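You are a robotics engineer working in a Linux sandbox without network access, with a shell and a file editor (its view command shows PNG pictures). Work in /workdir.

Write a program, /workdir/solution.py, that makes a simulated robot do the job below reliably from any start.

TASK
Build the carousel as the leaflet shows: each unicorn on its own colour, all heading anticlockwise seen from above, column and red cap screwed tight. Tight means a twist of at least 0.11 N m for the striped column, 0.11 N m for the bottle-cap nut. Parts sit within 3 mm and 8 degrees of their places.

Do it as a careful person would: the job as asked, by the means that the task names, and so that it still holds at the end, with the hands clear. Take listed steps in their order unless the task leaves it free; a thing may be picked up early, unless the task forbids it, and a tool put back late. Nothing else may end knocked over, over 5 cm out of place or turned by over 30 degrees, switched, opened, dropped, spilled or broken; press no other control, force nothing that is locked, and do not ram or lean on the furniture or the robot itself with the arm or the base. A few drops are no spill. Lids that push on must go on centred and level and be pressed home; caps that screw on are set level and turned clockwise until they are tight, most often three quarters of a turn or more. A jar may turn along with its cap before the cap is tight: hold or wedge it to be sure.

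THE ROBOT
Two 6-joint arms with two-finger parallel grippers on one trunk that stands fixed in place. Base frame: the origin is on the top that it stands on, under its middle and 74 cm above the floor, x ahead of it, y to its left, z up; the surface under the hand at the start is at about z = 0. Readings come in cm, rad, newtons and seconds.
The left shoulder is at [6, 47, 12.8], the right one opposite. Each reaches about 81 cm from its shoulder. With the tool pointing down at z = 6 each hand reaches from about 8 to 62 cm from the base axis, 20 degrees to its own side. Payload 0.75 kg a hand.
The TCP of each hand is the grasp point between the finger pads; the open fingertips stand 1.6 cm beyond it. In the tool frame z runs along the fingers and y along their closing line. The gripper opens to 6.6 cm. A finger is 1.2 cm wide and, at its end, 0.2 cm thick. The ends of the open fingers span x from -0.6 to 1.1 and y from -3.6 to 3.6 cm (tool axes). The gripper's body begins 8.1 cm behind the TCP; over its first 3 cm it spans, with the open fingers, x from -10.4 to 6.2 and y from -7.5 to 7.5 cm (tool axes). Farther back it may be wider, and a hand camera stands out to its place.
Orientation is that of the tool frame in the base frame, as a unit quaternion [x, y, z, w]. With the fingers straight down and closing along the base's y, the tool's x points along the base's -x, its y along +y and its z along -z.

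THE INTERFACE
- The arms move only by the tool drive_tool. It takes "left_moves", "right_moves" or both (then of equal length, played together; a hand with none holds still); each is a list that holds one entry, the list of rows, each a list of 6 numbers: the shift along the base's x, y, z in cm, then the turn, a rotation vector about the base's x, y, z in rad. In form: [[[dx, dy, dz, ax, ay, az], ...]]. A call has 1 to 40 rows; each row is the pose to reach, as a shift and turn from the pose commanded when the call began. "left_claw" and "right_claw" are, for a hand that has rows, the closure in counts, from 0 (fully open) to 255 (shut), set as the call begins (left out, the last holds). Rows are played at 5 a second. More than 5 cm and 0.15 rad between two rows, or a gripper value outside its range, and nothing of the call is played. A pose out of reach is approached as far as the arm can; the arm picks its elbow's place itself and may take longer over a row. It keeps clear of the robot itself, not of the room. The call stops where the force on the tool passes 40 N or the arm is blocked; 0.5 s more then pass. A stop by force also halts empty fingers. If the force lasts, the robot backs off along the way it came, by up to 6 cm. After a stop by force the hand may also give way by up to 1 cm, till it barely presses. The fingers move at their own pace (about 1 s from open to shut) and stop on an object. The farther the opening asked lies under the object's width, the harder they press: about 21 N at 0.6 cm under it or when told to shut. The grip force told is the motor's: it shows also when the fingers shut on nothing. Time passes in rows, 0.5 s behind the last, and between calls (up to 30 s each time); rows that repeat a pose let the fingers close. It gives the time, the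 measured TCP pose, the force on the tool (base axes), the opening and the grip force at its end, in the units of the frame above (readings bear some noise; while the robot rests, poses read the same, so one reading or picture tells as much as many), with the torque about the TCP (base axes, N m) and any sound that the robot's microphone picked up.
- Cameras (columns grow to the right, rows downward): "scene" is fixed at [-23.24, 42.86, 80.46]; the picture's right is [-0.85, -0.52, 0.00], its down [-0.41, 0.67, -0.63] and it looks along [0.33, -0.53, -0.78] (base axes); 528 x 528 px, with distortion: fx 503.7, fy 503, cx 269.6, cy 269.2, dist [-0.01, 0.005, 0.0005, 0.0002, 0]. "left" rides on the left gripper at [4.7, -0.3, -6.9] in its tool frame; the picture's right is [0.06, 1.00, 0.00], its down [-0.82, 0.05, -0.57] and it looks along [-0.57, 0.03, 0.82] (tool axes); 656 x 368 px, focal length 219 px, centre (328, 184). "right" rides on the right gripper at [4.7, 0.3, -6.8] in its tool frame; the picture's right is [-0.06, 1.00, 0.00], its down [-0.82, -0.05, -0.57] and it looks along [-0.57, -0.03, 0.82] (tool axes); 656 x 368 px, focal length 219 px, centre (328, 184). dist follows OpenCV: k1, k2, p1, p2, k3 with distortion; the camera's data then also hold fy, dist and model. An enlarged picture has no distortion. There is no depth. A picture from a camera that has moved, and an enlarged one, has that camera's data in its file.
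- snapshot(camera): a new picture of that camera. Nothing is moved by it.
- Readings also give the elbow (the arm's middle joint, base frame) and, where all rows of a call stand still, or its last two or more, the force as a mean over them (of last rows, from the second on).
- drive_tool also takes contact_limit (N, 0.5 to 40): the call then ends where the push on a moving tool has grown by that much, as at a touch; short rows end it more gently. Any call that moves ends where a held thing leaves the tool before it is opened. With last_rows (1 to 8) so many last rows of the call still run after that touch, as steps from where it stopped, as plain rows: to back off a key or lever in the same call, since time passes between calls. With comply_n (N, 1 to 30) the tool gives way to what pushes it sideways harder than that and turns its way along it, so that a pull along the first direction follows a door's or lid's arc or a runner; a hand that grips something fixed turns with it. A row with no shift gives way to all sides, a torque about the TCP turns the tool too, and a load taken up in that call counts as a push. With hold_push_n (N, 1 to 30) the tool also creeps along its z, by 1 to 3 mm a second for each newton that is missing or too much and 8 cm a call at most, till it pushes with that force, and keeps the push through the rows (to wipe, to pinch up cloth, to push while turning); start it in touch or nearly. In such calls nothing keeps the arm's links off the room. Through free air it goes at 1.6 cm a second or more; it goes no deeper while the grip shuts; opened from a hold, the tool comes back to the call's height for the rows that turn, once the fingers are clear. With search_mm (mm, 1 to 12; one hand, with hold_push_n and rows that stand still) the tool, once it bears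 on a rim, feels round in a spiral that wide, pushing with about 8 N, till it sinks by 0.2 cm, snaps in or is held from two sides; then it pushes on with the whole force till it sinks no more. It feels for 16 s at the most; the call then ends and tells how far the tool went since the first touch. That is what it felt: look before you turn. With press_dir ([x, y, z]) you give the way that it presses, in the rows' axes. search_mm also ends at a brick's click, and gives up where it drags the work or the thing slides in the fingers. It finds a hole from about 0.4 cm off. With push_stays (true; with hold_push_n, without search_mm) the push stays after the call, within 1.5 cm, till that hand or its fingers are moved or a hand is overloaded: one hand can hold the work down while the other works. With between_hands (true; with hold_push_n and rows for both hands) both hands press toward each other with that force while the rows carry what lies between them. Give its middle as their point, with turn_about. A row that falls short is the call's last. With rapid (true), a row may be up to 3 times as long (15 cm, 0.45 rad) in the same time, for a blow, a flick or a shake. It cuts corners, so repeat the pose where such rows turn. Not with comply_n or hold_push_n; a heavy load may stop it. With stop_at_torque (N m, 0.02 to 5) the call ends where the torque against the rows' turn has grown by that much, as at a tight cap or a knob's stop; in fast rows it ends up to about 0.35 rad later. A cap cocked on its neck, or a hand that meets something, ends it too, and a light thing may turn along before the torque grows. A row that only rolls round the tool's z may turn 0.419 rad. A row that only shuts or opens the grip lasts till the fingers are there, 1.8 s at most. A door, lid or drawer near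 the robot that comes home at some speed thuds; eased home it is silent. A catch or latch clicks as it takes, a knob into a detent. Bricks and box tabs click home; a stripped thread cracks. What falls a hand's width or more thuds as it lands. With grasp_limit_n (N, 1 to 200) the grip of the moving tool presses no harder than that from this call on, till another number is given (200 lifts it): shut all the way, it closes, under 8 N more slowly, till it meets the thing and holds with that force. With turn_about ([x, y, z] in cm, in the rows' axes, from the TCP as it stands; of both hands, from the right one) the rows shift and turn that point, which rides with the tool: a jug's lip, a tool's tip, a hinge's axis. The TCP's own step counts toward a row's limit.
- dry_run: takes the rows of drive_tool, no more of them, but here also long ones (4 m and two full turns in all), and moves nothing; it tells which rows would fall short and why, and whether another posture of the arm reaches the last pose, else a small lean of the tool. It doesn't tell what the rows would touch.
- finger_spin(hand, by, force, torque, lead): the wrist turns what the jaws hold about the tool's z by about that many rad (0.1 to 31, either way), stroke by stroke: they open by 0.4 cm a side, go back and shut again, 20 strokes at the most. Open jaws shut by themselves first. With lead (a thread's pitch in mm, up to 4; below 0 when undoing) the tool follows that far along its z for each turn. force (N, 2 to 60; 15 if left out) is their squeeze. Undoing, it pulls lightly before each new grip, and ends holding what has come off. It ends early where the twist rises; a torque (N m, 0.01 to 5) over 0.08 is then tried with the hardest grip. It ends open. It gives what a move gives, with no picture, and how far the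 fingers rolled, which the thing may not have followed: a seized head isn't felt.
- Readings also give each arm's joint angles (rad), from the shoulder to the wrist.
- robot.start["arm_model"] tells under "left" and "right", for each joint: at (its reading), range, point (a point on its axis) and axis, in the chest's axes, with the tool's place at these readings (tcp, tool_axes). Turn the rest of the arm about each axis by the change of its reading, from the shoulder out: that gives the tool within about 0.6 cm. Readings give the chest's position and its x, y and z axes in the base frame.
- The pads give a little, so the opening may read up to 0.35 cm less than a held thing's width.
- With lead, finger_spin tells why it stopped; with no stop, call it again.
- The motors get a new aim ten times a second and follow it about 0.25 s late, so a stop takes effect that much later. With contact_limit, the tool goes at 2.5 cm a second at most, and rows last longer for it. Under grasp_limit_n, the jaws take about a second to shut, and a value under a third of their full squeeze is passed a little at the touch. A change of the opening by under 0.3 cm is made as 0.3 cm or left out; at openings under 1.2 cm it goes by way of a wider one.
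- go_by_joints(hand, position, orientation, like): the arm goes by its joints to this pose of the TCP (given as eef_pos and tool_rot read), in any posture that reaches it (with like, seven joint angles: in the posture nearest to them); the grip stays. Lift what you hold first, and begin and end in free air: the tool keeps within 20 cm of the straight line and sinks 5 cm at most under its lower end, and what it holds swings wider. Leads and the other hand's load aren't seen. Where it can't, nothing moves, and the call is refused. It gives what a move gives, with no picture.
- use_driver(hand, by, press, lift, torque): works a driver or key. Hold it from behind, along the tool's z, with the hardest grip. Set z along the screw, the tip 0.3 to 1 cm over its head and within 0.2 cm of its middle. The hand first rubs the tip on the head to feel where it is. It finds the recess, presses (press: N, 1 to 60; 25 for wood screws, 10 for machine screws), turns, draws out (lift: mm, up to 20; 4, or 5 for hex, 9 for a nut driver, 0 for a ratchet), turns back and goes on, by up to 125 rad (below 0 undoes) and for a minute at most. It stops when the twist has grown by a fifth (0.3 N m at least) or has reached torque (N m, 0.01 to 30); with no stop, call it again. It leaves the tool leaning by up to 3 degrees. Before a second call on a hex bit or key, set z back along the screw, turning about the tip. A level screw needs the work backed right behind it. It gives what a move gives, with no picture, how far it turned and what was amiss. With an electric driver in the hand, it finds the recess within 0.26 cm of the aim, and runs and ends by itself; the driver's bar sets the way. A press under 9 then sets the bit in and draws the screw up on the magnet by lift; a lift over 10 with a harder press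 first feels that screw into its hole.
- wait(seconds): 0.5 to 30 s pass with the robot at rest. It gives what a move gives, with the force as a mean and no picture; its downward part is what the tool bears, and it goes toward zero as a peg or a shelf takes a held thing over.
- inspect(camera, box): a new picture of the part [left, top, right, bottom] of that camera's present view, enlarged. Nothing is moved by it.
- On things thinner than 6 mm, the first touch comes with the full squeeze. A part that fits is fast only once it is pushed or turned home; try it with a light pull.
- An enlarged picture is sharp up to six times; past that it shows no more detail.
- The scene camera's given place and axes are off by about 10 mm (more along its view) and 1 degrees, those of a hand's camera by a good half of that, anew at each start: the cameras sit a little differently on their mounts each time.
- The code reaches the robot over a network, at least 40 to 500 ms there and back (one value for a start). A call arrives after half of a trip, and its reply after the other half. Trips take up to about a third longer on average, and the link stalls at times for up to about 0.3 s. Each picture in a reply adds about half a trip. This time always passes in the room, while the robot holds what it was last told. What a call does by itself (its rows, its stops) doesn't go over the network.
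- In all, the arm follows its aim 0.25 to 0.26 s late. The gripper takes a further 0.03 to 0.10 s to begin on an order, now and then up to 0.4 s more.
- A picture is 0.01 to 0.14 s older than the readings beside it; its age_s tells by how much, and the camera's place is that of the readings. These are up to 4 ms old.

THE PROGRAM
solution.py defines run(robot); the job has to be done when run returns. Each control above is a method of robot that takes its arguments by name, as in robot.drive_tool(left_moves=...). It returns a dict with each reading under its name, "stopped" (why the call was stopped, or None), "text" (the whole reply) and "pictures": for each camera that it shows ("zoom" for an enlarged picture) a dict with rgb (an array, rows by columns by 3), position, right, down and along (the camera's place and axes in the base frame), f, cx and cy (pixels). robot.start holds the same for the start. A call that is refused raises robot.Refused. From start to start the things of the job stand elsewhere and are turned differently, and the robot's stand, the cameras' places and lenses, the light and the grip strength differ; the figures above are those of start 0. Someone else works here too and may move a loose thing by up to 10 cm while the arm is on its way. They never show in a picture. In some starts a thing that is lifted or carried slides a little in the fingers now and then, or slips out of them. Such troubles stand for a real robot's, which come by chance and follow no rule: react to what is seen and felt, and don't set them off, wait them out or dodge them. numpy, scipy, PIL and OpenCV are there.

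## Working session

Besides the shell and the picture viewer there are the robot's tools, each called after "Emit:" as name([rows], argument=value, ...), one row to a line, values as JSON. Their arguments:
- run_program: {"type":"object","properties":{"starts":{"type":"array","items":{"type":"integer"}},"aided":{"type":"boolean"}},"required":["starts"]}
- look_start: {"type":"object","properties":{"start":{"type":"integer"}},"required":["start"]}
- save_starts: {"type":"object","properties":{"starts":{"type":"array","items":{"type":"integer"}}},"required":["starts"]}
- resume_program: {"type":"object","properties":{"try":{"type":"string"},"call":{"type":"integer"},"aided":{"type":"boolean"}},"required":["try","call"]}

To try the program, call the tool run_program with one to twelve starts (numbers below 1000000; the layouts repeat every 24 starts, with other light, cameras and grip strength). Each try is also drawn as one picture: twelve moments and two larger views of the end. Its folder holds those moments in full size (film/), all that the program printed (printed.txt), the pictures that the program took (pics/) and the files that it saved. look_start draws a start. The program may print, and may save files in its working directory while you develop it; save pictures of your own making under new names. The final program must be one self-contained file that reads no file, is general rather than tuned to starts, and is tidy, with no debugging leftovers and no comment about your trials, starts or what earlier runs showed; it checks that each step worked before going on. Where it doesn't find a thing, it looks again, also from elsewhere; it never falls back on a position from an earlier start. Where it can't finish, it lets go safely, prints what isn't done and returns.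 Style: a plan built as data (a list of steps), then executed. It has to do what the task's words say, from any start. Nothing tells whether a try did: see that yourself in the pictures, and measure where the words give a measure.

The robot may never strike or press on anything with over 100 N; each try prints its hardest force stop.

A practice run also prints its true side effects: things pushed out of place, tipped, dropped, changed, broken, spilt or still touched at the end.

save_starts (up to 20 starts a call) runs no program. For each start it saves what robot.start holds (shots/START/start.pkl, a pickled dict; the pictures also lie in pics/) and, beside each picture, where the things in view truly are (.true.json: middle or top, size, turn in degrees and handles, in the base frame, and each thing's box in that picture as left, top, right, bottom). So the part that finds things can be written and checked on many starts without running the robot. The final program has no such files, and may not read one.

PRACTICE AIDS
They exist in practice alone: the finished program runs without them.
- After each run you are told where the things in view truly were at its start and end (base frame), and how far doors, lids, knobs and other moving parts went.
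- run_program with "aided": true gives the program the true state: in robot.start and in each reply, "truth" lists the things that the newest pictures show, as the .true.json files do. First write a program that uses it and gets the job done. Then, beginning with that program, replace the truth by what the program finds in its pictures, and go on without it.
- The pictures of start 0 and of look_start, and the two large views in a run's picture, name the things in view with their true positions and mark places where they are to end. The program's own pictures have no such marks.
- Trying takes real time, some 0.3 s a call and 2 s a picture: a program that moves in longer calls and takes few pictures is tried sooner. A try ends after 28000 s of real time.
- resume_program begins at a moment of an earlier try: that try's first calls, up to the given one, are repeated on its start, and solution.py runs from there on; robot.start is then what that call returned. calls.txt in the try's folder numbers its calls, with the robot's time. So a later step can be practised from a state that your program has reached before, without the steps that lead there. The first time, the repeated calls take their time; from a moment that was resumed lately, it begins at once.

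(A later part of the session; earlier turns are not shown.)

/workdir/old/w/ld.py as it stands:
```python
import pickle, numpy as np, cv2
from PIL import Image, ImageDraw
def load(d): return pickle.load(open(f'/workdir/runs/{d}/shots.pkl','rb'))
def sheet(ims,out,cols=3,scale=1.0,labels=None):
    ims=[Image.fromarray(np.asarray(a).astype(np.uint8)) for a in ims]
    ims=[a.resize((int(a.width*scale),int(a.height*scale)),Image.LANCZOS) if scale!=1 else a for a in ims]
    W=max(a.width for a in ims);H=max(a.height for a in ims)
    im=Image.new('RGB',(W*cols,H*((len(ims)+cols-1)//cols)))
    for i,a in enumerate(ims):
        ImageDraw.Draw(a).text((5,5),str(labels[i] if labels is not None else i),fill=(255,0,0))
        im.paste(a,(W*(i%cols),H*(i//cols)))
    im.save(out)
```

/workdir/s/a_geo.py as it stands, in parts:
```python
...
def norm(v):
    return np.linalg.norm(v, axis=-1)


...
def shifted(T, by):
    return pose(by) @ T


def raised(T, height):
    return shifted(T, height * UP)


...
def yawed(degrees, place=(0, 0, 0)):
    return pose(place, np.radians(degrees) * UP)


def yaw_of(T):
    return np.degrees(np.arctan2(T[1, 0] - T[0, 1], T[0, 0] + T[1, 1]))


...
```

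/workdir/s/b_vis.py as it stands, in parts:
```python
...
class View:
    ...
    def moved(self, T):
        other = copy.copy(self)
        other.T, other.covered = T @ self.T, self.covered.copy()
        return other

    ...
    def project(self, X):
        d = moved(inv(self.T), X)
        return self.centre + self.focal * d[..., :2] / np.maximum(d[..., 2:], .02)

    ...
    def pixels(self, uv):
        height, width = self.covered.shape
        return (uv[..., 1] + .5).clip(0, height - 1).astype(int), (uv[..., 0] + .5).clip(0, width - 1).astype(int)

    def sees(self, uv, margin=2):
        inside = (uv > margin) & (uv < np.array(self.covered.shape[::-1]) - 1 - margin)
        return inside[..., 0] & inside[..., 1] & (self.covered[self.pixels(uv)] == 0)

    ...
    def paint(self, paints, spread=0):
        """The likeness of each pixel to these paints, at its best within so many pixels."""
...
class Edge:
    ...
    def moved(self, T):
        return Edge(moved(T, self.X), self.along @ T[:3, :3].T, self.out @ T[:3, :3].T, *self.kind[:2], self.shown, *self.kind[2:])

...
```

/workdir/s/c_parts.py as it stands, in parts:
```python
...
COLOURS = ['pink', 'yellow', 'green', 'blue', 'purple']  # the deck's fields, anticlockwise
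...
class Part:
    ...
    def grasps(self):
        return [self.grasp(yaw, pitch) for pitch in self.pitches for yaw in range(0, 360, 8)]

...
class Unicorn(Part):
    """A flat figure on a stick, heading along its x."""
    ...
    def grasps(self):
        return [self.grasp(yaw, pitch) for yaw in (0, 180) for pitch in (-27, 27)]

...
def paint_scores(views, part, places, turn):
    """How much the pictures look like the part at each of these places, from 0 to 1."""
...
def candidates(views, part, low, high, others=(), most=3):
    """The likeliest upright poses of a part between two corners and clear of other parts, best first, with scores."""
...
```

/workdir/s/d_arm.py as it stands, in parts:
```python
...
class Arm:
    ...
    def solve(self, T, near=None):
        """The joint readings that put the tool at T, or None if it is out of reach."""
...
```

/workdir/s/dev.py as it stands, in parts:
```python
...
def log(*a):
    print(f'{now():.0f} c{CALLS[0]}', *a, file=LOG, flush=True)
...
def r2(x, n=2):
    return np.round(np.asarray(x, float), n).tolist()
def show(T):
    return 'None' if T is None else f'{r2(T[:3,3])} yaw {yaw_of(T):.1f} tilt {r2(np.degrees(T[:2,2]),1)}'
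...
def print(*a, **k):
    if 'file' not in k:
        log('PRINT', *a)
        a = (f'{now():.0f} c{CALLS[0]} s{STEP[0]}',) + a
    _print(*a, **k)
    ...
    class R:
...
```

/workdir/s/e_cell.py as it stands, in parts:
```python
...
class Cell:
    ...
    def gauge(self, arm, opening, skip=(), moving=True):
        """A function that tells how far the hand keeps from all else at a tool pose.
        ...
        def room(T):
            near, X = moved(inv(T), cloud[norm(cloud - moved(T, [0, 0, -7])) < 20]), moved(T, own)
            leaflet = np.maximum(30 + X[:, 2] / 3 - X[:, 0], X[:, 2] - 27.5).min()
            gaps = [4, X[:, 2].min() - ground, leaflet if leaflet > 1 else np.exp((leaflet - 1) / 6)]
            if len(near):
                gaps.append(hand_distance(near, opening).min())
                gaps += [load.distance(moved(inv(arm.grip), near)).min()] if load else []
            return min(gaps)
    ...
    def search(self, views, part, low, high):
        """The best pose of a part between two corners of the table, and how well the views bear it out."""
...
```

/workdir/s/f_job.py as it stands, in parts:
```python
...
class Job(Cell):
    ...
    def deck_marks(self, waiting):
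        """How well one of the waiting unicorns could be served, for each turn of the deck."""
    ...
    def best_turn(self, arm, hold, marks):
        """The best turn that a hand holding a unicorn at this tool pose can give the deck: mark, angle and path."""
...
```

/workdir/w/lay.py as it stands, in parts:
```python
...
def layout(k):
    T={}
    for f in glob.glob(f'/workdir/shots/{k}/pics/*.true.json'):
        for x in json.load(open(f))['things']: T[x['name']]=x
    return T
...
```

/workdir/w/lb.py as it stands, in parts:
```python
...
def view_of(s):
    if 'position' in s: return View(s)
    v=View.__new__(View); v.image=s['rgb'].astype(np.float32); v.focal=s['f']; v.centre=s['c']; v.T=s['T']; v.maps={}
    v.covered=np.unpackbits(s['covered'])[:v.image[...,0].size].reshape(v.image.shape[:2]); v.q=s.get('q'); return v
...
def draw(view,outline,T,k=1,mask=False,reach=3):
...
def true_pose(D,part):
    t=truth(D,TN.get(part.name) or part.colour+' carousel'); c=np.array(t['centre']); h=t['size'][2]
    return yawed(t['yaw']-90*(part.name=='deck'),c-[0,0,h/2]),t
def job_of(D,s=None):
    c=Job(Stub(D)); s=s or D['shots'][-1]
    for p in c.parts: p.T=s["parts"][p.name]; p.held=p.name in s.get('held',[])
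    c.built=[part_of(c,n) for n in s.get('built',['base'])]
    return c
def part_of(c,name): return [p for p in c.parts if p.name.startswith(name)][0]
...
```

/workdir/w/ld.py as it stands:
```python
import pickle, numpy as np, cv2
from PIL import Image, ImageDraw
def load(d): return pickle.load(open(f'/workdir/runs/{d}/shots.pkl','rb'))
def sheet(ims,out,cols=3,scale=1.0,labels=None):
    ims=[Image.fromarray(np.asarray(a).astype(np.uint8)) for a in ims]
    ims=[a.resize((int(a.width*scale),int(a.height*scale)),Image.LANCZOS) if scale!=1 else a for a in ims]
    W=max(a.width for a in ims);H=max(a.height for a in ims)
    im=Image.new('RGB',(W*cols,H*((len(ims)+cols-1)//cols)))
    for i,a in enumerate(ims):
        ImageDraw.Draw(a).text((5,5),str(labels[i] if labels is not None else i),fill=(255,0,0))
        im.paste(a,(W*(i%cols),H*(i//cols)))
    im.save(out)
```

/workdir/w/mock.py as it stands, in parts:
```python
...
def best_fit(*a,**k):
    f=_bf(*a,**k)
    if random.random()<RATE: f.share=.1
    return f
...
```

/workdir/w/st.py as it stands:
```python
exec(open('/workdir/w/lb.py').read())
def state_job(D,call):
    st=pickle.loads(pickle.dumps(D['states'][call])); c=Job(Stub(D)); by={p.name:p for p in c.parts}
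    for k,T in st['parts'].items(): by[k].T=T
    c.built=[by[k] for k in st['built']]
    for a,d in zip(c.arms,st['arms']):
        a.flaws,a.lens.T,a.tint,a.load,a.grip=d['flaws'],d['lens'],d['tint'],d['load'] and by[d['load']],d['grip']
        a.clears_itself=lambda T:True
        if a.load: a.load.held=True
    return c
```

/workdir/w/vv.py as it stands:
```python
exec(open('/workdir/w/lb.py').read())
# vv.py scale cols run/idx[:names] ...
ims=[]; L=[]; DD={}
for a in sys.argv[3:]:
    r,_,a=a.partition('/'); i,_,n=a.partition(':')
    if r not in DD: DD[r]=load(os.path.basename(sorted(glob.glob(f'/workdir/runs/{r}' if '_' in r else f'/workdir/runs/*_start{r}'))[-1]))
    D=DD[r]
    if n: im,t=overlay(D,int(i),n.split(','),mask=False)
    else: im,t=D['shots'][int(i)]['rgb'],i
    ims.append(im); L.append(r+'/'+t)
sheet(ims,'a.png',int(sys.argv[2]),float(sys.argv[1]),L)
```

```bash
cd /workdir/w; cat > t6.py <<'EOF'
exec(open('/workdir/w/st.py').read())
D=load('053_start52')
c=state_job(D,366); p=part_of(c,'blue'); marks=c.deck_marks([p])
for arm in c.arms:
  for part in c.built:
    if part.flat:
      for g in part.grasps():
        r=c.gauge(arm,2,[part],False)(part.T@g)
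        if r>.4:
            b=c.best_turn(arm,part.T@g,marks); b2=c.best_turn(arm,raised(part.T@g,-.3),marks)
            q=arm.solve(part.T@g)
            print(arm.side,part.name,r2(g[:3,3]),f'{r:.2f}',r2(b[:2]),r2(b2[:2]),q is not None and r2(q))
s=D['shots'][100]; print(show(s['parts']['pink unicorn']), show(s['tool']), r2(s['q']))
c=job_of(D,s)
for a in c.arms: a.flaws=[x for x in D['shots'] if x['side']==a.side][-1]['flaws']
arm=c.arms[0]; part=part_of(c,'pink'); room=c.gauge(arm, 2, [c.deck, *c.unicorns], False)
for g in part.grasps():
    T=raised(part.T@g,-.42); q=arm.solve(T); print(r2(g[:3,3]),f'{room(T):.2f}',q is not None and r2(q), r2(c.best_turn(arm,T,marks)[:2]))
EOF
python3 t6.py
```

```text
left yellow unicorn [0.68, 0.0, 4.65] 0.74 [-99.0, 0.0] [-99.0, 0.0] False
left yellow unicorn [-0.05, 0.0, 4.97] 0.69 [-2.85, 60.0] [-2.85, 60.0] [1.49, 0.38, 1.56, -0.34, 0.77, 0.72]
left yellow unicorn [0.05, -0.0, 4.97] 0.70 [-99.0, 0.0] [-99.0, 0.0] False
left purple unicorn [0.68, 0.0, 4.65] 0.78 [-3.9, -45.0] [-3.92, -45.0] [1.42, 0.27, 1.75, -0.54, 0.91, -1.77]
left purple unicorn [-0.05, 0.0, 4.97] 0.70 [-2.82, 90.0] [-2.82, 90.0] [1.1, 0.66, 1.08, 0.29, 1.71, -2.36]
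left purple unicorn [-0.68, 0.0, 4.65] 0.54 [-2.85, 60.0] [-2.85, 60.0] [1.1, 0.68, 1.05, 0.29, 1.72, 0.77]
left purple unicorn [0.05, -0.0, 4.97] 0.69 [-2.93, 60.0] [-2.93, 60.0] [1.41, 0.28, 1.73, -0.54, 0.92, 1.35]
left green unicorn [0.68, 0.0, 4.65] 0.55 [-2.93, 60.0] [-2.93, 60.0] [1.14, 0.9, 0.65, 0.44, 1.63, 1.47]
left green unicorn [-0.05, 0.0, 4.97] 0.69 [-99.0, 0.0] [-2.96, -75.0] [1.47, 0.9, 0.64, -0.5, 1.64, 1.74]
left green unicorn [0.05, -0.0, 4.97] 0.69 [-99.0, 0.0] [-2.74, 75.0] [1.15, 0.9, 0.65, 0.44, 1.63, -1.66]
left pink unicorn [0.68, 0.0, 4.65] 0.76 [-9.03, 0.0] [-9.03, 0.0] [1.52, 0.69, 1.05, -0.34, 1.73, -0.69]
left pink unicorn [-0.05, 0.0, 4.97] 0.69 [-2.72, 60.0] [-2.73, 60.0] [1.21, 0.28, 1.73, 0.47, 0.91, -1.25]
left pink unicorn [0.05, -0.0, 4.97] 0.73 [-3.01, -90.0] [-3.01, -90.0] [1.51, 0.67, 1.08, -0.34, 1.72, 2.44]
right yellow unicorn [0.68, 0.0, 4.65] 0.74 [-2.75, 60.0] [-2.75, 60.0] [1.16, 0.17, 1.9, 0.48, 0.9, 1.88]
right yellow unicorn [-0.05, 0.0, 4.97] 0.69 [-2.84, 90.0] [-2.84, 90.0] [1.49, 0.55, 1.29, -0.34, 1.69, 2.52]
right yellow unicorn [0.05, -0.0, 4.97] 0.70 [-2.92, 60.0] [-2.92, 60.0] [1.18, 0.17, 1.88, 0.46, 0.9, -1.24]
right purple unicorn [0.68, 0.0, 4.65] 0.78 [-9.1, 0.0] [-9.1, 0.0] [1.45, 0.73, 0.98, -0.5, 1.55, -1.27]
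right purple unicorn [-0.05, 0.0, 4.97] 0.70 [-2.94, -75.0] [-2.94, -75.0] [1.1, 0.7, 1.03, 0.42, 1.51, -1.71]
right purple unicorn [-0.68, 0.0, 4.65] 0.54 [-3.15, -60.0] [-3.15, -60.0] [1.09, 0.71, 1.03, 0.42, 1.51, 1.41]
right purple unicorn [0.05, -0.0, 4.97] 0.69 [-2.76, 75.0] [-2.76, 75.0] [1.44, 0.72, 0.99, -0.5, 1.55, 1.86]
right green unicorn [0.68, 0.0, 4.65] 0.55 [-3.07, -60.0] [-3.07, -60.0] [1.05, 0.55, 1.31, 0.27, 1.66, 0.77]
right green unicorn [-0.05, 0.0, 4.97] 0.69 [-2.75, 60.0] [-2.76, 75.0] [1.39, 0.18, 1.87, -0.56, 0.95, 1.42]
right green unicorn [0.05, -0.0, 4.97] 0.69 [-2.99, -90.0] [-2.99, -90.0] [1.06, 0.53, 1.33, 0.27, 1.65, -2.37]
right pink unicorn [0.68, 0.0, 4.65] 0.76 [-9.24, 0.0] [-9.24, 0.0] [1.49, 0.28, 1.74, -0.4, 0.76, -2.31]
right pink unicorn [-0.05, 0.0, 4.97] 0.69 [-99.0, 0.0] [-99.0, 0.0] [1.31, 0.96, 0.54, 0.15, 2.09, -2.65]
right pink unicorn [0.05, -0.0, 4.97] 0.73 [-2.76, 60.0] [-2.76, 60.0] [1.48, 0.29, 1.71, -0.39, 0.78, 0.81]
[15.65, 1.25, 4.88] yaw -128.3 tilt [1.4, -2.1] [15.73, 1.16, 11.94] yaw -137.8 tilt [-17.3, -18.5] [1.21, 0.29, 1.63, 0.45, 1.04, -1.21]
[0.68, 0.0, 4.65] 0.61 [1.51, 0.74, 0.97, -0.33, 1.78, -0.74] [-9.03, 0.0]
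[-0.05, 0.0, 4.97] 0.00 [1.21, 0.32, 1.67, 0.47, 0.98, -1.24] [-99.0, 0.0]
[-0.68, 0.0, 4.65] 0.00 [1.2, 0.31, 1.69, 0.48, 0.97, 1.88] [-99.0, 0.0]
[0.05, -0.0, 4.97] 0.26 [1.51, 0.72, 1.0, -0.33, 1.77, 2.4] [-99.0, 0.0]
```

```bash
cd /workdir/runs; awk '$1>=770 && $1<=840' 053_start56/log.txt | cut -c1-210; echo; awk '$1>=630 && $1<=700' 053_start59/log.txt | cut -c1-210; echo; awk '$1>=630 && $1<=680' 053_start58/log.txt | cut -c1-210
```

```text
771 c332 settle n1 [0.05, 0.24, 0.18] [0.0, -0.4, -0.1]
776 c333 watch [19.3, 6.4, 16.1] [-0.32, -0.73, -0.6]
776 c334 register True 1x[#86 sh 0.88 sup 182 d [0.08, -0.19, -0.05] [0.1, 0.0, 0.2]]
776 c335 register True 1x[#87 sh 0.90 sup 222 d [0.28, -0.32, 0.35] [-0.7, -0.5, -0.0]]
776 c335 measure 1x[#86,87 sh 0.74 sup 161 d [-0.08, -0.02, 0.26] [-0.2, 0.9, -0.2]] off [-0.12, 0.58, 2.23] [-0.8, -0.9, -0.0]
782 c338 settle n3 [0.01, -0.05, 0.11] [0.0, -0.2, 0.1]
782 c339 register True 1x[#88 sh 0.87 sup 196 d [-0.01, -0.03, -0.0] [-0.0, -0.1, 0.0]]
782 c340 register True 1x[#89 sh 0.91 sup 226 d [0.29, -0.33, 0.34] [-0.6, -0.4, -0.1]]
782 c340 measure 1x[#88,89 sh 0.68 sup 150 d [-0.0, -0.02, 0.0] [-0.2, -0.1, -0.1]] off [0.04, -0.02, 1.92] [0.1, -0.0, 0.0]
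785 c341 settle n1 [0.01, 0.01, 0.0] [0.1, 0.1, -0.0]
785 c341 line_up 
790 c342 press_to True to -0.29 at 0.08 F [0.8, 0.8, 1.0] M [-0.13, 0.09, 0.06] open 0.2
790 c343 register True 1x[#90 sh 0.87 sup 199 d [-0.01, -0.08, -0.0] [0.0, 0.1, 0.9]]
790 c344 register True 1x[#91 sh 0.86 sup 211 d [0.33, -0.33, 0.35] [-0.7, -0.5, -0.0]]
790 c344 measure 12x[#90,91 sh 0.60 sup 107 d [-0.01, -0.01, 0.03] [-0.2, -0.3, -0.0]] off [-0.04, 0.01, 0.06] [-0.0, 0.1, -1.1]
790 c344 in_slot True
790 c344 insert [-0.04, 0.01, 0.06] [-0.0, 0.1, -1.1] F [0.8, 0.8, 1.0] M [-0.13, 0.09, 0.06] open 0.2
799 c346 turn_deck deck [16.82, -5.69, 4.34] yaw 29.9 tilt [0.0, 0.0] h -0.24 F [-1.4, -2.1, -1.1] M [0.01, 0.22, 0.04] open 0.2
811 c350 watch [12.7, 4.4, 19.3] [0.06, -0.41, -0.91]
811 c351 register False 5x[#92 sh 0.32 sup 84 d [0.57, -0.09, 0.36] [0.2, -0.2, -0.1]]
811 c351 fit_seated FAILED the carousel is not where it was 
811 c351 check_seat FAILED the carousel is not where it was 
811 c351 PRINT Trouble: the carousel is not where it was.
811 c351 == recover
820 c357 search deck 1 [0.81, 0.36] [16.72, -5.82, 4.35] yaw 18.5 tilt [-0.0, 0.1] 
827 c359 watch [15.3, 1.6, 17.2] [-0.05, -0.42, -0.91]
827 c360 register True 1x[#94 sh 0.83 sup 216 d [0.17, 0.08, 0.01] [0.1, -0.2, -0.1]]
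827 c360 fit_seated 0.77 [-0.02, -0.01, -0.09] [-1.4, 2.0, 0.8]
827 c360 check_seat blue unicorn 1x[#94 sh 0.77 sup 89 d [-0.02, -0.01, -0.09] [-1.4, 2.0, 0.8]] [13.64, -10.3, 4.78] yaw -35.6 tilt [-0.2, 0.1]  base 
827 c360 == fifth unicorn on its colour
827 c360 choose 1.5 left purple unicorn
835 c363 refit purple unicorn 7x[#95 sh 0.69 sup 163 d [0.16, -0.13, -0.07] [1.0, 1.9, 0.3]]
840 c365 settle n1 [0.06, -0.17, 0.14] [-0.5, -0.2, 0.1]
840 c366 refit purple unicorn 7x[#96 sh 0.59 sup 120 d [0.08, -0.16, -0.05] [-0.2, 0.1, 0.3]]

633 c299 settle n1 [-0.04, 0.06, -0.1] [0.1, -0.1, -0.1]
638 c300 watch [23.9, -17.6, 14.0] [-0.11, 0.79, -0.6]
638 c301 register True 1x[#72 sh 0.84 sup 136 d [0.02, 0.08, 0.17] [-0.2, -0.1, 1.3]]
638 c302 register True 1x[#73 sh 0.77 sup 220 d [0.23, 0.1, -0.01] [0.5, 0.2, -1.4]]
638 c302 measure 1x[#72,73 sh 0.77 sup 220 d [-0.03, 0.0, 0.12] [0.1, 0.5, 0.2]] off [-0.07, -0.01, 1.85] [-0.2, 0.3, -1.5]
642 c304 settle n2 [-0.01, -0.05, 0.15] [-0.0, 0.0, -0.1]
642 c304 line_up 
649 c306 press_to True to -0.29 at -0.22 F [-6.1, 15.3, -5.6] M [-0.43, -0.09, 0.15] open 0.2
649 c307 register True 5x[#74 sh 0.66 sup 106 d [0.77, -0.06, 0.22] [0.4, 0.6, 0.1]]
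649 c308 register False 5x[#75 sh 0.35 sup 84 d [0.71, 0.09, 0.16] [0.5, 0.2, -1.5]]
649 c308 measure FAILED the carousel is not where it was 
649 c308 in_slot FAILED the carousel is not where it was 
649 c308 insert FAILED the carousel is not where it was 
649 c308 PRINT Trouble: the carousel is not where it was.
649 c308 == recover
669 c316 search deck 1 [0.82, 0.36] [18.78, -3.1, 4.3] yaw -60.4 tilt [-0.3, 0.1] 
686 c320 settle n1 [0.03, -0.06, -0.32] [0.0, -0.1, -0.1]
691 c321 watch [12.0, -12.8, 12.4] [0.8, 0.35, -0.49]
691 c322 register True 1x[#77 sh 0.86 sup 141 d [0.08, 0.07, 0.17] [-0.1, -0.0, 1.2]]
691 c323 register True 1x[#78 sh 0.88 sup 214 d [-0.04, -0.03, -0.25] [0.3, 0.1, -1.4]]
691 c323 measure 12x[#77,78 sh 0.54 sup 91 d [-0.04, 0.0, -0.0] [0.1, 0.0, 0.1]] off [-0.03, -0.07, 1.73] [0.2, -0.0, -1.2]
694 c324 settle n1 [-0.03, -0.02, 0.14] [0.1, -0.0, -0.0]
694 c324 line_up 

641 c295 watch [26.6, -11.4, 18.3] [-0.07, 0.41, -0.91]
641 c296 register True 1x[#75 sh 0.86 sup 251 d [-0.39, 0.09, -0.11] [0.3, -0.7, 3.0]]
641 c296 fit_seated 0.70 [0.02, 0.01, 0.08] [-1.2, -2.8, -1.6]
641 c296 check_seat purple unicorn 1x[#75 sh 0.70 sup 81 d [0.02, 0.01, 0.08] [-1.2, -2.8, -1.6]] [23.75, 1.86, 4.72] yaw 155.8 tilt [-0.3, -0.3]  base 
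641 c296 == third unicorn on its colour
641 c296 choose 3.4 left pink unicorn
647 c299 refit FAILED the pink unicorn is not where it was 7x[#76 sh 0.12 sup 15 d [-0.29, 0.11, -0.01] [-0.1, -0.1, 1.1]]
647 c299 take FAILED the pink unicorn is not where it was 
647 c299 PRINT Trouble: the pink unicorn is not where it was.
647 c299 == recover
654 c304 search deck 1 [0.84, 0.35] [21.32, -3.16, 4.29] yaw 136.9 tilt [-0.1, -0.2] 
658 c306 search pink unicorn 1 [0.53, 0.35] [8.52, 29.07, 0.52] yaw -90.6 tilt [0.1, 0.1] 
658 c307 choose 3.4 left pink unicorn
661 c309 refit pink unicorn 3x[#79 sh 0.71 sup 102 d [0.03, -0.04, 0.56] [0.1, -0.2, 0.1]]
665 c311 settle n1 [-0.0, -0.09, 0.12] [-0.6, 0.0, -0.1]
665 c312 refit pink unicorn 7x[#80 sh 0.61 sup 100 d [-0.07, -0.01, 0.14] [0.2, 0.2, -0.3]]
668 c313 settle n1 [-0.07, -0.01, 0.11] [-0.2, -0.2, 0.1]
669 c314 take left pink unicorn grip [-1.53, 0.0, 4.57] [0.45, 0.0, -0.89] F [-1.1, 3.8, -0.2] M [-0.1, -0.09, -0.01] open 0.16
678 c317 settle n1 [-0.08, 0.02, 0.31] [-0.5, 0.1, -0.2]
```

```bash
cd /workdir/runs; python3 - <<'EOF'
import re,glob,ast
for f in sorted(glob.glob('053_start*/log.txt')):
    step=''
    for l in open(f):
        if '==' in l: step=l.split('==')[1].strip()
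        m=re.match(r'(\d+) c(\d+) (check_load|measure) (\d+)x\[#\S+ sh (\S+) sup (\S+) d (\[.*?\]) (\[.*?\])\]',l)
        if m:
            d=ast.literal_eval(m[7]); a=ast.literal_eval(m[8])
            if max(map(abs,d))>.4 or max(map(abs,a[:2]))>3.5 or float(m[5])<.42: print(f[4:11],m[1],step[:14],m[3],m[5],m[6],d,a)
EOF
cd /workdir/w; python3 vv.py 0.75 3 053_start59/72 053_start59/73 053_start59/74 053_start59/75 053_start59/76 053_start58/76
```

```text
start52 304 deck on the sp measure 0.77 412 [-0.56, -0.4, -0.16] [0.5, -0.8, 0.1]
start52 671 second unicorn measure 0.54 114 [0.53, -0.02, 0.09] [0.0, -0.3, 0.3]
start52 857 fourth unicorn measure 0.40 77 [-0.08, 0.0, -0.08] [-0.2, 1.6, 0.1]
start52 876 fourth unicorn measure 0.40 80 [0.03, -0.01, 0.1] [-0.0, 0.8, 0.2]
start52 1078 canopy on the  measure 0.63 211 [-0.53, -0.1, -0.21] [-0.2, -1.8, 0.0]
start54 566 second unicorn measure 0.52 112 [-0.04, -0.0, -0.51] [-0.1, 0.5, -0.0]
start54 778 fifth unicorn  measure 0.41 68 [-0.08, 0.0, 0.02] [-0.2, -0.1, -0.1]
start54 787 fifth unicorn  measure 0.35 53 [0.06, -0.0, -0.02] [-0.2, -0.2, -0.1]
start55 273 deck on the sp check_load 0.88 233 [-0.11, -0.06, -0.04] [0.7, -6.0, 5.9]
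start55 728 second unicorn measure 0.64 174 [0.12, -0.01, -0.48] [-0.2, -1.5, -0.3]
start55 876 fourth unicorn measure 0.59 201 [-0.69, 0.0, -0.0] [-0.2, 0.2, -0.3]
start56 293 deck on the sp check_load 0.88 255 [-0.22, 0.03, -0.02] [-2.0, -8.3, -3.5]
start56 866 fifth unicorn  measure 0.60 177 [0.34, 0.03, -0.08] [-0.2, 7.4, 0.2]
start56 880 fifth unicorn  measure 0.59 160 [-0.45, 0.0, 0.25] [0.0, -7.5, 0.2]
start56 908 canopy on the  check_load 0.78 97 [0.17, -0.02, 0.72] [-0.2, -0.3, 0.0]
start58 257 deck on the sp check_load 0.85 196 [-0.14, -0.01, -0.05] [-0.6, -7.1, -4.4]
start58 341 column on the  measure 0.75 103 [0.41, -0.04, 0.01] [0.4, 3.8, -0.1]
```

View /workdir/w/a.png

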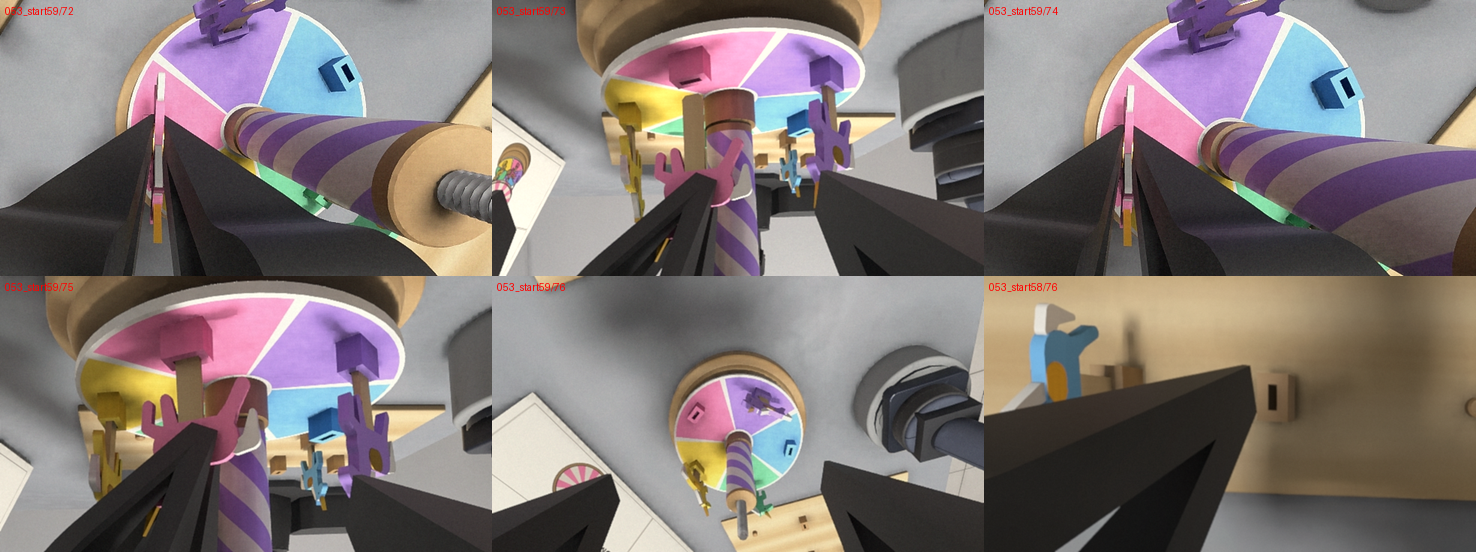

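```bash
cd /workdir/w; cat > t6.py <<'EOF'
exec(open('/workdir/w/st.py').read())
D=load('053_start58')
for i in (76,79):
    s=D['shots'][i]; T=s['parts']['pink unicorn']; print(show(T),show(s['tool']),r2(s['lens'][:3,3]),s['opening'],r2(moved(inv(s['tool']),moved(T,[0,0,4]))))
EOF
python3 t6.py; grep -n "search" /workdir/runs/053_start58/log.txt | head -30 | cut -c1-150; grep -h "refit .* unicorn" /workdir/runs/053_start*/log.txt | awk '{print $9}' | sort | uniq -c | head -12
```

```text
[14.51, 19.47, 0.64] yaw -91.4 tilt [-1.0, 0.6] [19.07, 18.82, 11.57] yaw -96.1 tilt [1.5, 25.2] [4.28, -0.71, -6.57] 6.56 [-2.47, -4.79, 6.4]
[8.52, 29.07, 0.52] yaw -90.6 tilt [0.1, 0.1] [13.01, 28.4, 11.4] yaw -90.5 tilt [0.2, 25.4] [4.28, -0.71, -6.57] 6.56 [-2.48, -4.49, 6.46]
23:147 c70 search deck 4 [0.93, 0.8] [2.55, -29.97, 0.19] yaw -172.8 tilt [0.3, -3.8] 
24:147 c70 search canopy 4 [0.89, 1.01] [22.29, -20.54, 0.32] yaw 0.0 tilt [0.5, -0.6] 
25:147 c70 search column 4 [0.65, 0.92] [22.6, 19.5, 0.32] yaw 0.0 tilt [-0.0, -0.2] 
26:165 c76 search pink unicorn 7 [0.29, 0.22] [14.51, 19.47, 0.64] yaw -91.4 tilt [-1.0, 0.6] 
27:165 c76 search yellow unicorn 7 [0.6, 0.49] [2.48, 28.81, 0.58] yaw -91.9 tilt [-0.5, 0.5] 
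28:165 c76 search green unicorn 7 [0.68, 0.3] [14.59, 28.6, 0.5] yaw -91.6 tilt [-0.0, 0.4] 
29:165 c76 search blue unicorn 7 [0.65, 0.24] [8.5, 19.58, 0.55] yaw -91.9 tilt [-2.1, 1.8] 
30:165 c76 search purple unicorn 7 [0.61, 0.64] [14.5, 19.74, 0.51] yaw -91.1 tilt [-0.9, -0.8] 
31:165 c76 search cap 7 [0.84, 0.93] [20.52, 36.42, 0.04] yaw 0.0 tilt [-0.9, 7.0] 
32:165 c76 search spacer 7 [0.85, 0.96] [20.99, 15.02, 0.46] yaw 0.0 tilt [-0.4, -17.7] 
146:491 c228 search deck 1 [0.89, 0.71] [21.44, -3.2, 4.34] yaw 165.7 tilt [-0.2, 0.0] 
211:654 c304 search deck 1 [0.84, 0.35] [21.32, -3.16, 4.29] yaw 136.9 tilt [-0.1, -0.2] 
212:658 c306 search pink unicorn 1 [0.53, 0.35] [8.52, 29.07, 0.52] yaw -90.6 tilt [0.1, 0.1] 
270:801 c371 search deck 1 [0.83, 0.33] [21.35, -3.55, 4.37] yaw 71.0 tilt [-0.2, 0.1] 
414:1090 c556 search canopy 1 [0.75, 0.8] [21.38, -3.45, 13.33] yaw 0.0 tilt [-0.1, 0.0] 
      1 not
    114 sup
```

```bash
cd /workdir/w; cat t3.py; cat > t6.py <<'EOF'
exec(open('/workdir/w/st.py').read())
D=load('053_start58')
ids=[i for i,s in enumerate(D['shots']) if s['tag']=='views_of' and s['side']=='left'][:7]; print(ids)
c=job_of(D,D['shots'][ids[0]]); p=part_of(c,'pink'); views=[view_of(D['shots'][i]) for i in ids]
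for vs in (views[:4],views):
  for sc,T in candidates(vs,p,(-8,4,.5),(40,44,.5),most=5): print(f'{sc:.2f}',show(T))
  print()
T=yawed(-90.6,(8.52,28.8,.5))
ims=[]
for v in views:
    print(r2([paint_scores([v],p,T[None,:3,3],yawed(-90))[0]]), [ (r2((v.paint(pt,2*(pt[0]!='!'))[v.pixels(v.project(moved(T,X)))]).mean()), r2(v.sees(v.project(moved(T,X))).mean())) for X,pt,e in p.spots])
    ims.append(draw(v,p.outline,T,mask=True))
sheet(ims,'a.png',3,.75,[str(i) for i in ids])
EOF
python3 t6.py
```

```text
exec(open('/workdir/w/lb.py').read())
import time
# the survey, from the recorded views
for d in sorted(glob.glob(f'/workdir/runs/{sys.argv[1]}_*')):
    D=load(os.path.basename(d)); S=[s for s in D['shots'] if s['tag']=='views_of'][:8]; c=job_of(D,S[0]); t=time.time()
    fin=[s for s in D['shots'] if s['tag']=='refit'][0]['parts']
    sides=[[view_of(s) for s in S if s['side']==a.side] for a in c.arms]; out=[]
    for part in c.parts[1:]:
        found=[c.search(views,part,(-8,24*arm.sign-20),(40,24*arm.sign+20)) for arm,views in zip(c.arms,sides)]
        sh,sc,part.T=max(found,key=lambda f:f[0]**2*f[1])
        out.append(f'{part.name[:3]} {sh:.2f}/'+('-' if part.T is None else f'{norm(part.place-fin[part.name][:3,3]):.1f}'))
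    print(d[-2:],*out,f'{time.time()-t:.0f}s')
[15, 16, 17, 18, 23, 24, 25]
0.22 [8.25, 27.87, 0.5] yaw 15.0 tilt [0.0, 0.0]
0.15 [14.35, 19.74, 0.5] yaw -90.0 tilt [0.0, 0.0]

0.25 [14.35, 19.74, 0.5] yaw -90.0 tilt [0.0, 0.0]
0.22 [8.25, 27.87, 0.5] yaw 30.0 tilt [0.0, 0.0]
0.10 [14.85, 16.19, 0.5] yaw 105.0 tilt [0.0, 0.0]

[0.01] [(0.98, 1.0), (1.0, 1.0), (0.01, 1.0)]
[0.1] [(1.0, 1.0), (1.0, 1.0), (0.07, 1.0)]
[0.0] [(1.0, 1.0), (1.0, 1.0), (0.0, 1.0)]
[0.12] [(0.89, 1.0), (1.0, 1.0), (0.14, 1.0)]
[0.0] [(0.78, 0.44), (0.83, 0.17), (0.0, 0.0)]
[0.0] [(0.17, 0.0), (1.0, 0.17), (0.9, 0.5)]
[0.0] [(0.78, 0.67), (0.67, 0.17), (0.06, 1.0)]
```

View /workdir/w/a.png

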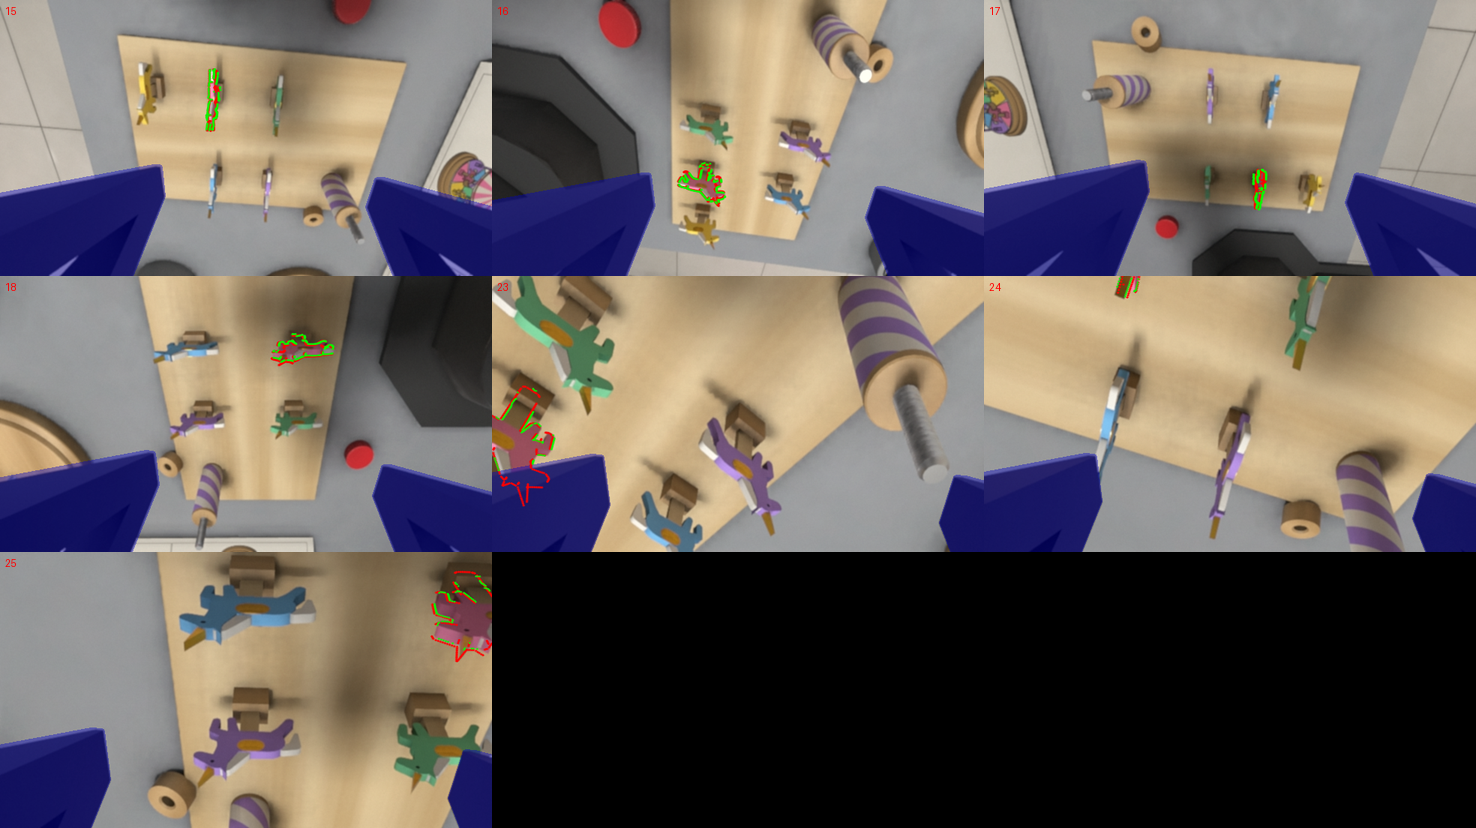

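```bash
cd /workdir/w; ls -d ../runs/*/shots.pkl | wc -l; ls ../runs/*/shots.pkl | awk -F/ '{print $3}' | tr '\n' ' '; df -h /workdir | tail -1; ls ../shots | tr '\n' ' '; ls ../shots/3 ../shots/3/pics; cat > t7.py <<'EOF'
exec(open('/workdir/w/lb.py').read())
import time,json
from multiprocessing import Pool
if len(sys.argv)>2: exec(open(sys.argv[2]).read())
def true_list(k):
    L={}
    for f in glob.glob(f'/workdir/shots/{k}/pics/*.true.json'):
        j=json.load(open(f)); j=j if isinstance(j,list) else [v for v in j.values() if isinstance(v,list)][0]
        for x in j: L[x['name']]=x
    return list(L.values())
def one(d):
    D=load(os.path.basename(d)); S=[s for s in D['shots'] if s['tag']=='views_of'][:8]
    if len(S)<8: return None
    c=job_of(D,S[0]); t=time.time(); L=true_list(int(d.split('start')[1])%24)
    sides=[[view_of(s) for s in S if s['side']==a.side] for a in c.arms]; out=[]
    for part in c.parts[1:]:
        found=[c.search(views,part,(-8,24*arm.sign-20),(40,24*arm.sign+20)) for arm,views in zip(c.arms,sides)]
        sh,sc,part.T=max(found,key=lambda f:f[0]**2*f[1])
        try: T,_=true_pose(L,part)
        except IndexError: out.append(f'{part.name[:3]} {sh:.2f}?'); continue
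        bad=part.T is None or norm((part.place-T[:3,3])[:2])>1.7 or (len(part.turns)>1 and abs(yaw_of(inv(T)@part.T))>8)
        out.append(f'{part.name[:3]} {sh:.2f}/{sc:.2f}'+('-' if part.T is None else f' BAD {norm(part.place-T[:3,3]):.1f} {yaw_of(inv(T)@part.T):.0f}' if bad else ''))
    return ' '.join([d[-11:].replace('start',''),*out,f'{time.time()-t:.0f}s'])
ds=[os.path.dirname(f) for p in sys.argv[1].split(',') for f in sorted(glob.glob(f'/workdir/runs/{p}*/shots.pkl'))]
with Pool(2) as P:
    for r in P.imap(one,ds):
        if r: print(r,flush=True)
EOF
OMP_NUM_THREADS=1 timeout 550 python3 t7.py 053
```

```text
83
006_start1 007_start1 007_start4 008_start1 008_start13 011_start0 011_start10 011_start13 011_start2 011_start23 011_start3 011_start5 011_start7 012_start13 012_start5 013_start13 013_start5 014_start5 015_start5 016_start5 017_start5 018_start5 019_start5 020_start13 020_start2 020_start5 025_start13 025_start5 026_start5 027_start5 028_start5 029_start5 030_start5 031_start5 032_start5 033_start5 034_start5 035_start5 036_start5 037_start5 038_start5 039_start5 040_start5 041_start5 042_start5 043_start25 043_start27 043_start28 043_start30 043_start32 043_start35 043_start37 043_start41 043_start43 043_start44 043_start46 043_start47 047_start24 047_start26 047_start29 047_start31 047_start33 047_start34 047_start36 047_start38 047_start39 047_start40 047_start42 047_start45 048_start26 049_start26 053_start48 053_start49 053_start50 053_start51 053_start52 053_start53 053_start54 053_start55 053_start56 053_start57 053_start58 053_start59 /dev/vda        252G  7.1G   75G   9% /
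0 1 10 11 12 13 14 15 16 17 18 19 2 20 21 22 23 3 4 5 6 7 8 9 ../shots/3:
pics
start.pkl

../shots/3/pics:
000_left.json
000_left.png
000_left.true.json
000_right.json
000_right.png
000_right.true.json
000_scene.json
000_scene.png
000_scene.true.json
053_48 dec 0.96/0.82 can 0.92/1.00 col 0.77/0.87 pin 0.66/0.60 yel 0.70/0.88 gre 0.64/0.30 blu 0.62/0.25 pur 0.59/0.52 cap 0.87/0.80 spa 0.60/0.83 25s
053_49 dec 0.94/0.88 can 0.89/1.02 col 0.73/0.87 pin 0.68/0.43 yel 0.71/0.81 gre 0.65/0.38 blu 0.09/0.23 BAD 1.4 121 pur 0.65/0.50 cap 0.92/0.92 spa 0.75/0.78 13s
053_50 dec 0.95/0.85 can 0.86/0.93 col 0.73/0.92 pin 0.69/0.58 yel 0.65/0.90 gre 0.65/0.34 blu 0.13/0.22 BAD 0.7 145 pur 0.62/0.59 cap 0.91/0.81 spa 0.84/0.93 25s
053_51 dec 0.91/0.83 can 0.86/0.98 col 0.76/0.98 pin 0.73/0.72 yel 0.75/0.96 gre 0.70/0.48 blu 0.69/0.25 pur 0.68/0.62 cap 0.79/0.88 spa 0.75/0.97 15s
053_52 dec 0.42/0.66 can 0.32/0.95 col 0.71/0.94 pin 0.68/0.58 yel 0.70/0.76 gre 0.62/0.37 blu 0.09/0.20 BAD 0.9 97 pur 0.58/0.49 cap 0.86/0.77 spa 0.83/0.92 21s
053_54 dec 0.94/0.88 can 0.87/1.04 col 0.74/0.90 pin 0.72/0.50 yel 0.72/0.95 gre 0.60/0.33 blu 0.62/0.27 pur 0.56/0.66 cap 0.92/0.95 spa 0.73/1.00 17s
053_55 dec 0.94/0.87 can 0.87/1.01 col 0.74/0.94 pin 0.76/0.58 yel 0.72/0.78 gre 0.73/0.42 blu 0.68/0.37 pur 0.70/0.72 cap 0.86/0.72 spa 0.82/0.93 14s
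053_56 dec 0.95/0.82 can 0.88/0.81 col 0.69/0.88 pin 0.51/0.52 yel 0.65/0.89 gre 0.09/0.22 BAD 1.8 138 blu 0.18/0.13 BAD 3.3 3 pur 0.48/0.45 cap 0.59/0.92 spa 0.82/0.96 20s
053_57 dec 0.95/0.88 can 0.93/1.03 col 0.74/0.97 pin 0.64/0.47 yel 0.61/0.73 gre 0.63/0.37 blu 0.59/0.17 pur 0.62/0.35 cap 0.87/0.90 spa 0.81/0.97 13s
053_58 dec 0.93/0.80 can 0.89/1.02 col 0.66/0.92 pin 0.24/0.15 BAD 11.5 -2 yel 0.59/0.50 gre 0.11/0.21 BAD 1.2 145 blu 0.10/0.21 BAD 1.4 -24 pur 0.54/0.35 cap 0.86/0.93 spa 0.88/0.97 22s
053_59 dec 0.92/0.88 can 0.86/0.90 col 0.77/0.91 pin 0.73/0.73 yel 0.72/0.95 gre 0.68/0.32 blu 0.66/0.50 pur 0.65/0.49 cap 0.88/0.85 spa 0.70/0.97 15s
```

```bash
cd /workdir/w; cat > mkset.py <<'EOF'
exec(open('/workdir/w/lb.py').read())
exec(open('t7.py').read().split('def true_list')[1].split('def one')[0].join(['import json\ndef true_list','']))
from multiprocessing import Pool
def one(d):
    D=load(os.path.basename(d)); S=[s for s in D['shots'] if s['tag']=='views_of'][:8]
    if len(S)<8: return None
    c=job_of(D,S[0]); L=true_list(int(d.split('start')[1])%24); views=[view_of(s) for s in S if s['side']=='left']; P={}
    for p in c.unicorns:
        T,_=true_pose(L,p); p.T=T
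        f=best_fit(views,p.outline,[shifted(T,(x,y,-.1)) for x in (0,.6,-.6,1.2) for y in (0,.6,-.6)],(.7,p.slack),.7,.62); P[p.name]=(f.T,f.share)
    return d[-11:],dict(start=D['start'],shots=S,true=P)
ds=[os.path.dirname(f) for p in ('043','047','053') for f in sorted(glob.glob(f'/workdir/runs/{p}*/shots.pkl'))]
with Pool(2) as P: R=dict(r for r in P.map(one,ds) if r)
pickle.dump(R,open('set.pkl','wb'))
for k,v in R.items(): print(k,[round(s,2) for _,s in v['true'].values()])
EOF
OMP_NUM_THREADS=1 timeout 570 python3 mkset.py | tail -40
```

```text
043_start25 [np.float64(0.58), np.float64(0.59), np.float64(0.53), np.float64(0.52), np.float64(0.52)]
043_start27 [np.float64(0.74), np.float64(0.72), np.float64(0.69), np.float64(0.66), np.float64(0.64)]
043_start28 [np.float64(0.64), np.float64(0.67), np.float64(0.58), np.float64(0.62), np.float64(0.61)]
043_start30 [np.float64(0.57), np.float64(0.62), np.float64(0.51), np.float64(0.51), np.float64(0.49)]
043_start32 [np.float64(0.42), np.float64(0.51), np.float64(0.4), np.float64(0.35), np.float64(0.4)]
043_start35 [np.float64(0.55), np.float64(0.56), np.float64(0.5), np.float64(0.48), np.float64(0.48)]
043_start37 [np.float64(0.59), np.float64(0.68), np.float64(0.54), np.float64(0.54), np.float64(0.53)]
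043_start41 [np.float64(0.46), np.float64(0.49), np.float64(0.41), np.float64(0.38), np.float64(0.43)]
043_start43 [np.float64(0.61), np.float64(0.73), np.float64(0.57), np.float64(0.61), np.float64(0.61)]
043_start44 [np.float64(0.69), np.float64(0.77), np.float64(0.7), np.float64(0.71), np.float64(0.69)]
043_start46 [np.float64(0.56), np.float64(0.55), np.float64(0.55), np.float64(0.53), np.float64(0.49)]
043_start47 [np.float64(0.0), np.float64(0.0), np.float64(0.0), np.float64(0.0), np.float64(0.0)]
047_start24 [np.float64(0.65), np.float64(0.64), np.float64(0.62), np.float64(0.52), np.float64(0.53)]
047_start26 [np.float64(0.51), np.float64(0.58), np.float64(0.53), np.float64(0.48), np.float64(0.45)]
047_start29 [np.float64(0.6), np.float64(0.7), np.float64(0.53), np.float64(0.56), np.float64(0.52)]
047_start31 [np.float64(0.69), np.float64(0.65), np.float64(0.68), np.float64(0.6), np.float64(0.64)]
047_start33 [np.float64(0.6), np.float64(0.63), np.float64(0.59), np.float64(0.57), np.float64(0.61)]
047_start34 [np.float64(0.61), np.float64(0.7), np.float64(0.57), np.float64(0.58), np.float64(0.53)]
047_start36 [np.float64(0.54), np.float64(0.57), np.float64(0.52), np.float64(0.53), np.float64(0.53)]
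047_start38 [np.float64(0.6), np.float64(0.75), np.float64(0.55), np.float64(0.61), np.float64(0.56)]
047_start39 [np.float64(0.57), np.float64(0.68), np.float64(0.59), np.float64(0.59), np.float64(0.59)]
047_start40 [np.float64(0.51), np.float64(0.57), np.float64(0.49), np.float64(0.46), np.float64(0.49)]
047_start42 [np.float64(0.55), np.float64(0.64), np.float64(0.47), np.float64(0.56), np.float64(0.5)]
047_start45 [np.float64(0.61), np.float64(0.62), np.float64(0.63), np.float64(0.6), np.float64(0.59)]
053_start48 [np.float64(0.52), np.float64(0.59), np.float64(0.49), np.float64(0.51), np.float64(0.47)]
053_start49 [np.float64(0.67), np.float64(0.68), np.float64(0.65), np.float64(0.59), np.float64(0.63)]
053_start50 [np.float64(0.59), np.float64(0.58), np.float64(0.54), np.float64(0.56), np.float64(0.52)]
053_start51 [np.float64(0.73), np.float64(0.75), np.float64(0.68), np.float64(0.68), np.float64(0.68)]
053_start52 [np.float64(0.6), np.float64(0.66), np.float64(0.51), np.float64(0.57), np.float64(0.5)]
053_start54 [np.float64(0.58), np.float64(0.65), np.float64(0.54), np.float64(0.53), np.float64(0.5)]
053_start55 [np.float64(0.67), np.float64(0.65), np.float64(0.63), np.float64(0.61), np.float64(0.63)]
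053_start56 [np.float64(0.49), np.float64(0.57), np.float64(0.46), np.float64(0.42), np.float64(0.48)]
053_start57 [np.float64(0.66), np.float64(0.6), np.float64(0.63), np.float64(0.61), np.float64(0.62)]
053_start58 [np.float64(0.47), np.float64(0.5), np.float64(0.48), np.float64(0.45), np.float64(0.45)]
053_start59 [np.float64(0.71), np.float64(0.74), np.float64(0.63), np.float64(0.67), np.float64(0.64)]
```

```bash
cd /workdir/w; cat > t8.py <<'EOF'
exec(open('/workdir/w/lb.py').read())
R=pickle.load(open('set.pkl','rb')); R.pop('043_start47'); import collections
A=collections.defaultdict(list); H=[]
for k,D in R.items():
    views=[view_of(s) for s in D['shots'] if s['side']=='left']
    for col in COLOURS:
        p=Unicorn(col); T=D['true'][p.name][0]; row=[]
        for v in views:
            sp=int(round(.2*v.focal/max(v.T[2,3],12)))
            uv=[v.project(moved(T,X)) for X,_,_ in p.spots]
            row.append([v.paint(pt,sp*(pt[0]!='!'))[v.pixels(u)].mean() for u,(X,pt,e) in zip(uv,p.spots)]+[v.paint('horn',sp)[v.pixels(uv[2])].mean()])
            px=v.image[v.pixels(uv[2])]; H.append(cv2.cvtColor(px.reshape(-1,1,3),cv2.COLOR_RGB2HSV)[:,0])
        A[col].append(row)
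for col,a in A.items():
    a=np.array(a); print(col,'per view',r2(a.mean(0)),'worst',r2(a.mean(1).min(0)))
H=np.array(H); print(r2(np.percentile(H.reshape(len(H),-1),[5,25,50,75,95],axis=0)), sp, v.focal)
EOF
python3 t8.py
```

```text
pink per view [[0.89, 1.0, 0.63, 0.94], [1.0, 0.88, 0.89, 0.98], [0.96, 1.0, 0.0, 0.1], [0.96, 1.0, 0.73, 0.9]] worst [0.89, 0.96, 0.08, 0.49]
yellow per view [[0.98, 0.93, 0.91, 0.94], [1.0, 0.96, 0.85, 0.95], [0.97, 1.0, 0.82, 0.97], [0.09, 1.0, 0.13, 0.13]] worst [0.63, 0.91, 0.39, 0.47]
green per view [[0.49, 1.0, 0.06, 0.78], [0.98, 0.78, 0.53, 0.96], [0.92, 1.0, 0.0, 0.02], [0.98, 0.83, 0.68, 0.95]] worst [0.73, 0.83, 0.12, 0.38]
blue per view [[0.68, 0.97, 0.06, 0.22], [0.96, 0.77, 0.37, 0.64], [0.91, 1.0, 0.09, 0.53], [0.97, 1.0, 0.38, 1.0]] worst [0.73, 0.88, 0.04, 0.25]
purple per view [[0.58, 0.98, 0.08, 0.21], [1.0, 0.74, 0.87, 0.94], [0.74, 0.98, 0.44, 0.69], [0.98, 0.74, 0.86, 0.92]] worst [0.74, 0.79, 0.27, 0.42]
[[18.61, 0.28, 98.0, 26.48, 0.3, 103.0], [33.1, 0.51, 123.0, 35.0, 0.5, 121.75], [38.92, 0.66, 138.0, 38.4, 0.66, 137.0], [44.44, 0.74, 157.0, 41.95, 0.74, 156.0], [100.22, 0.83, 199.0, 68.44, 0.81, 204.05]] 3 403.9
```

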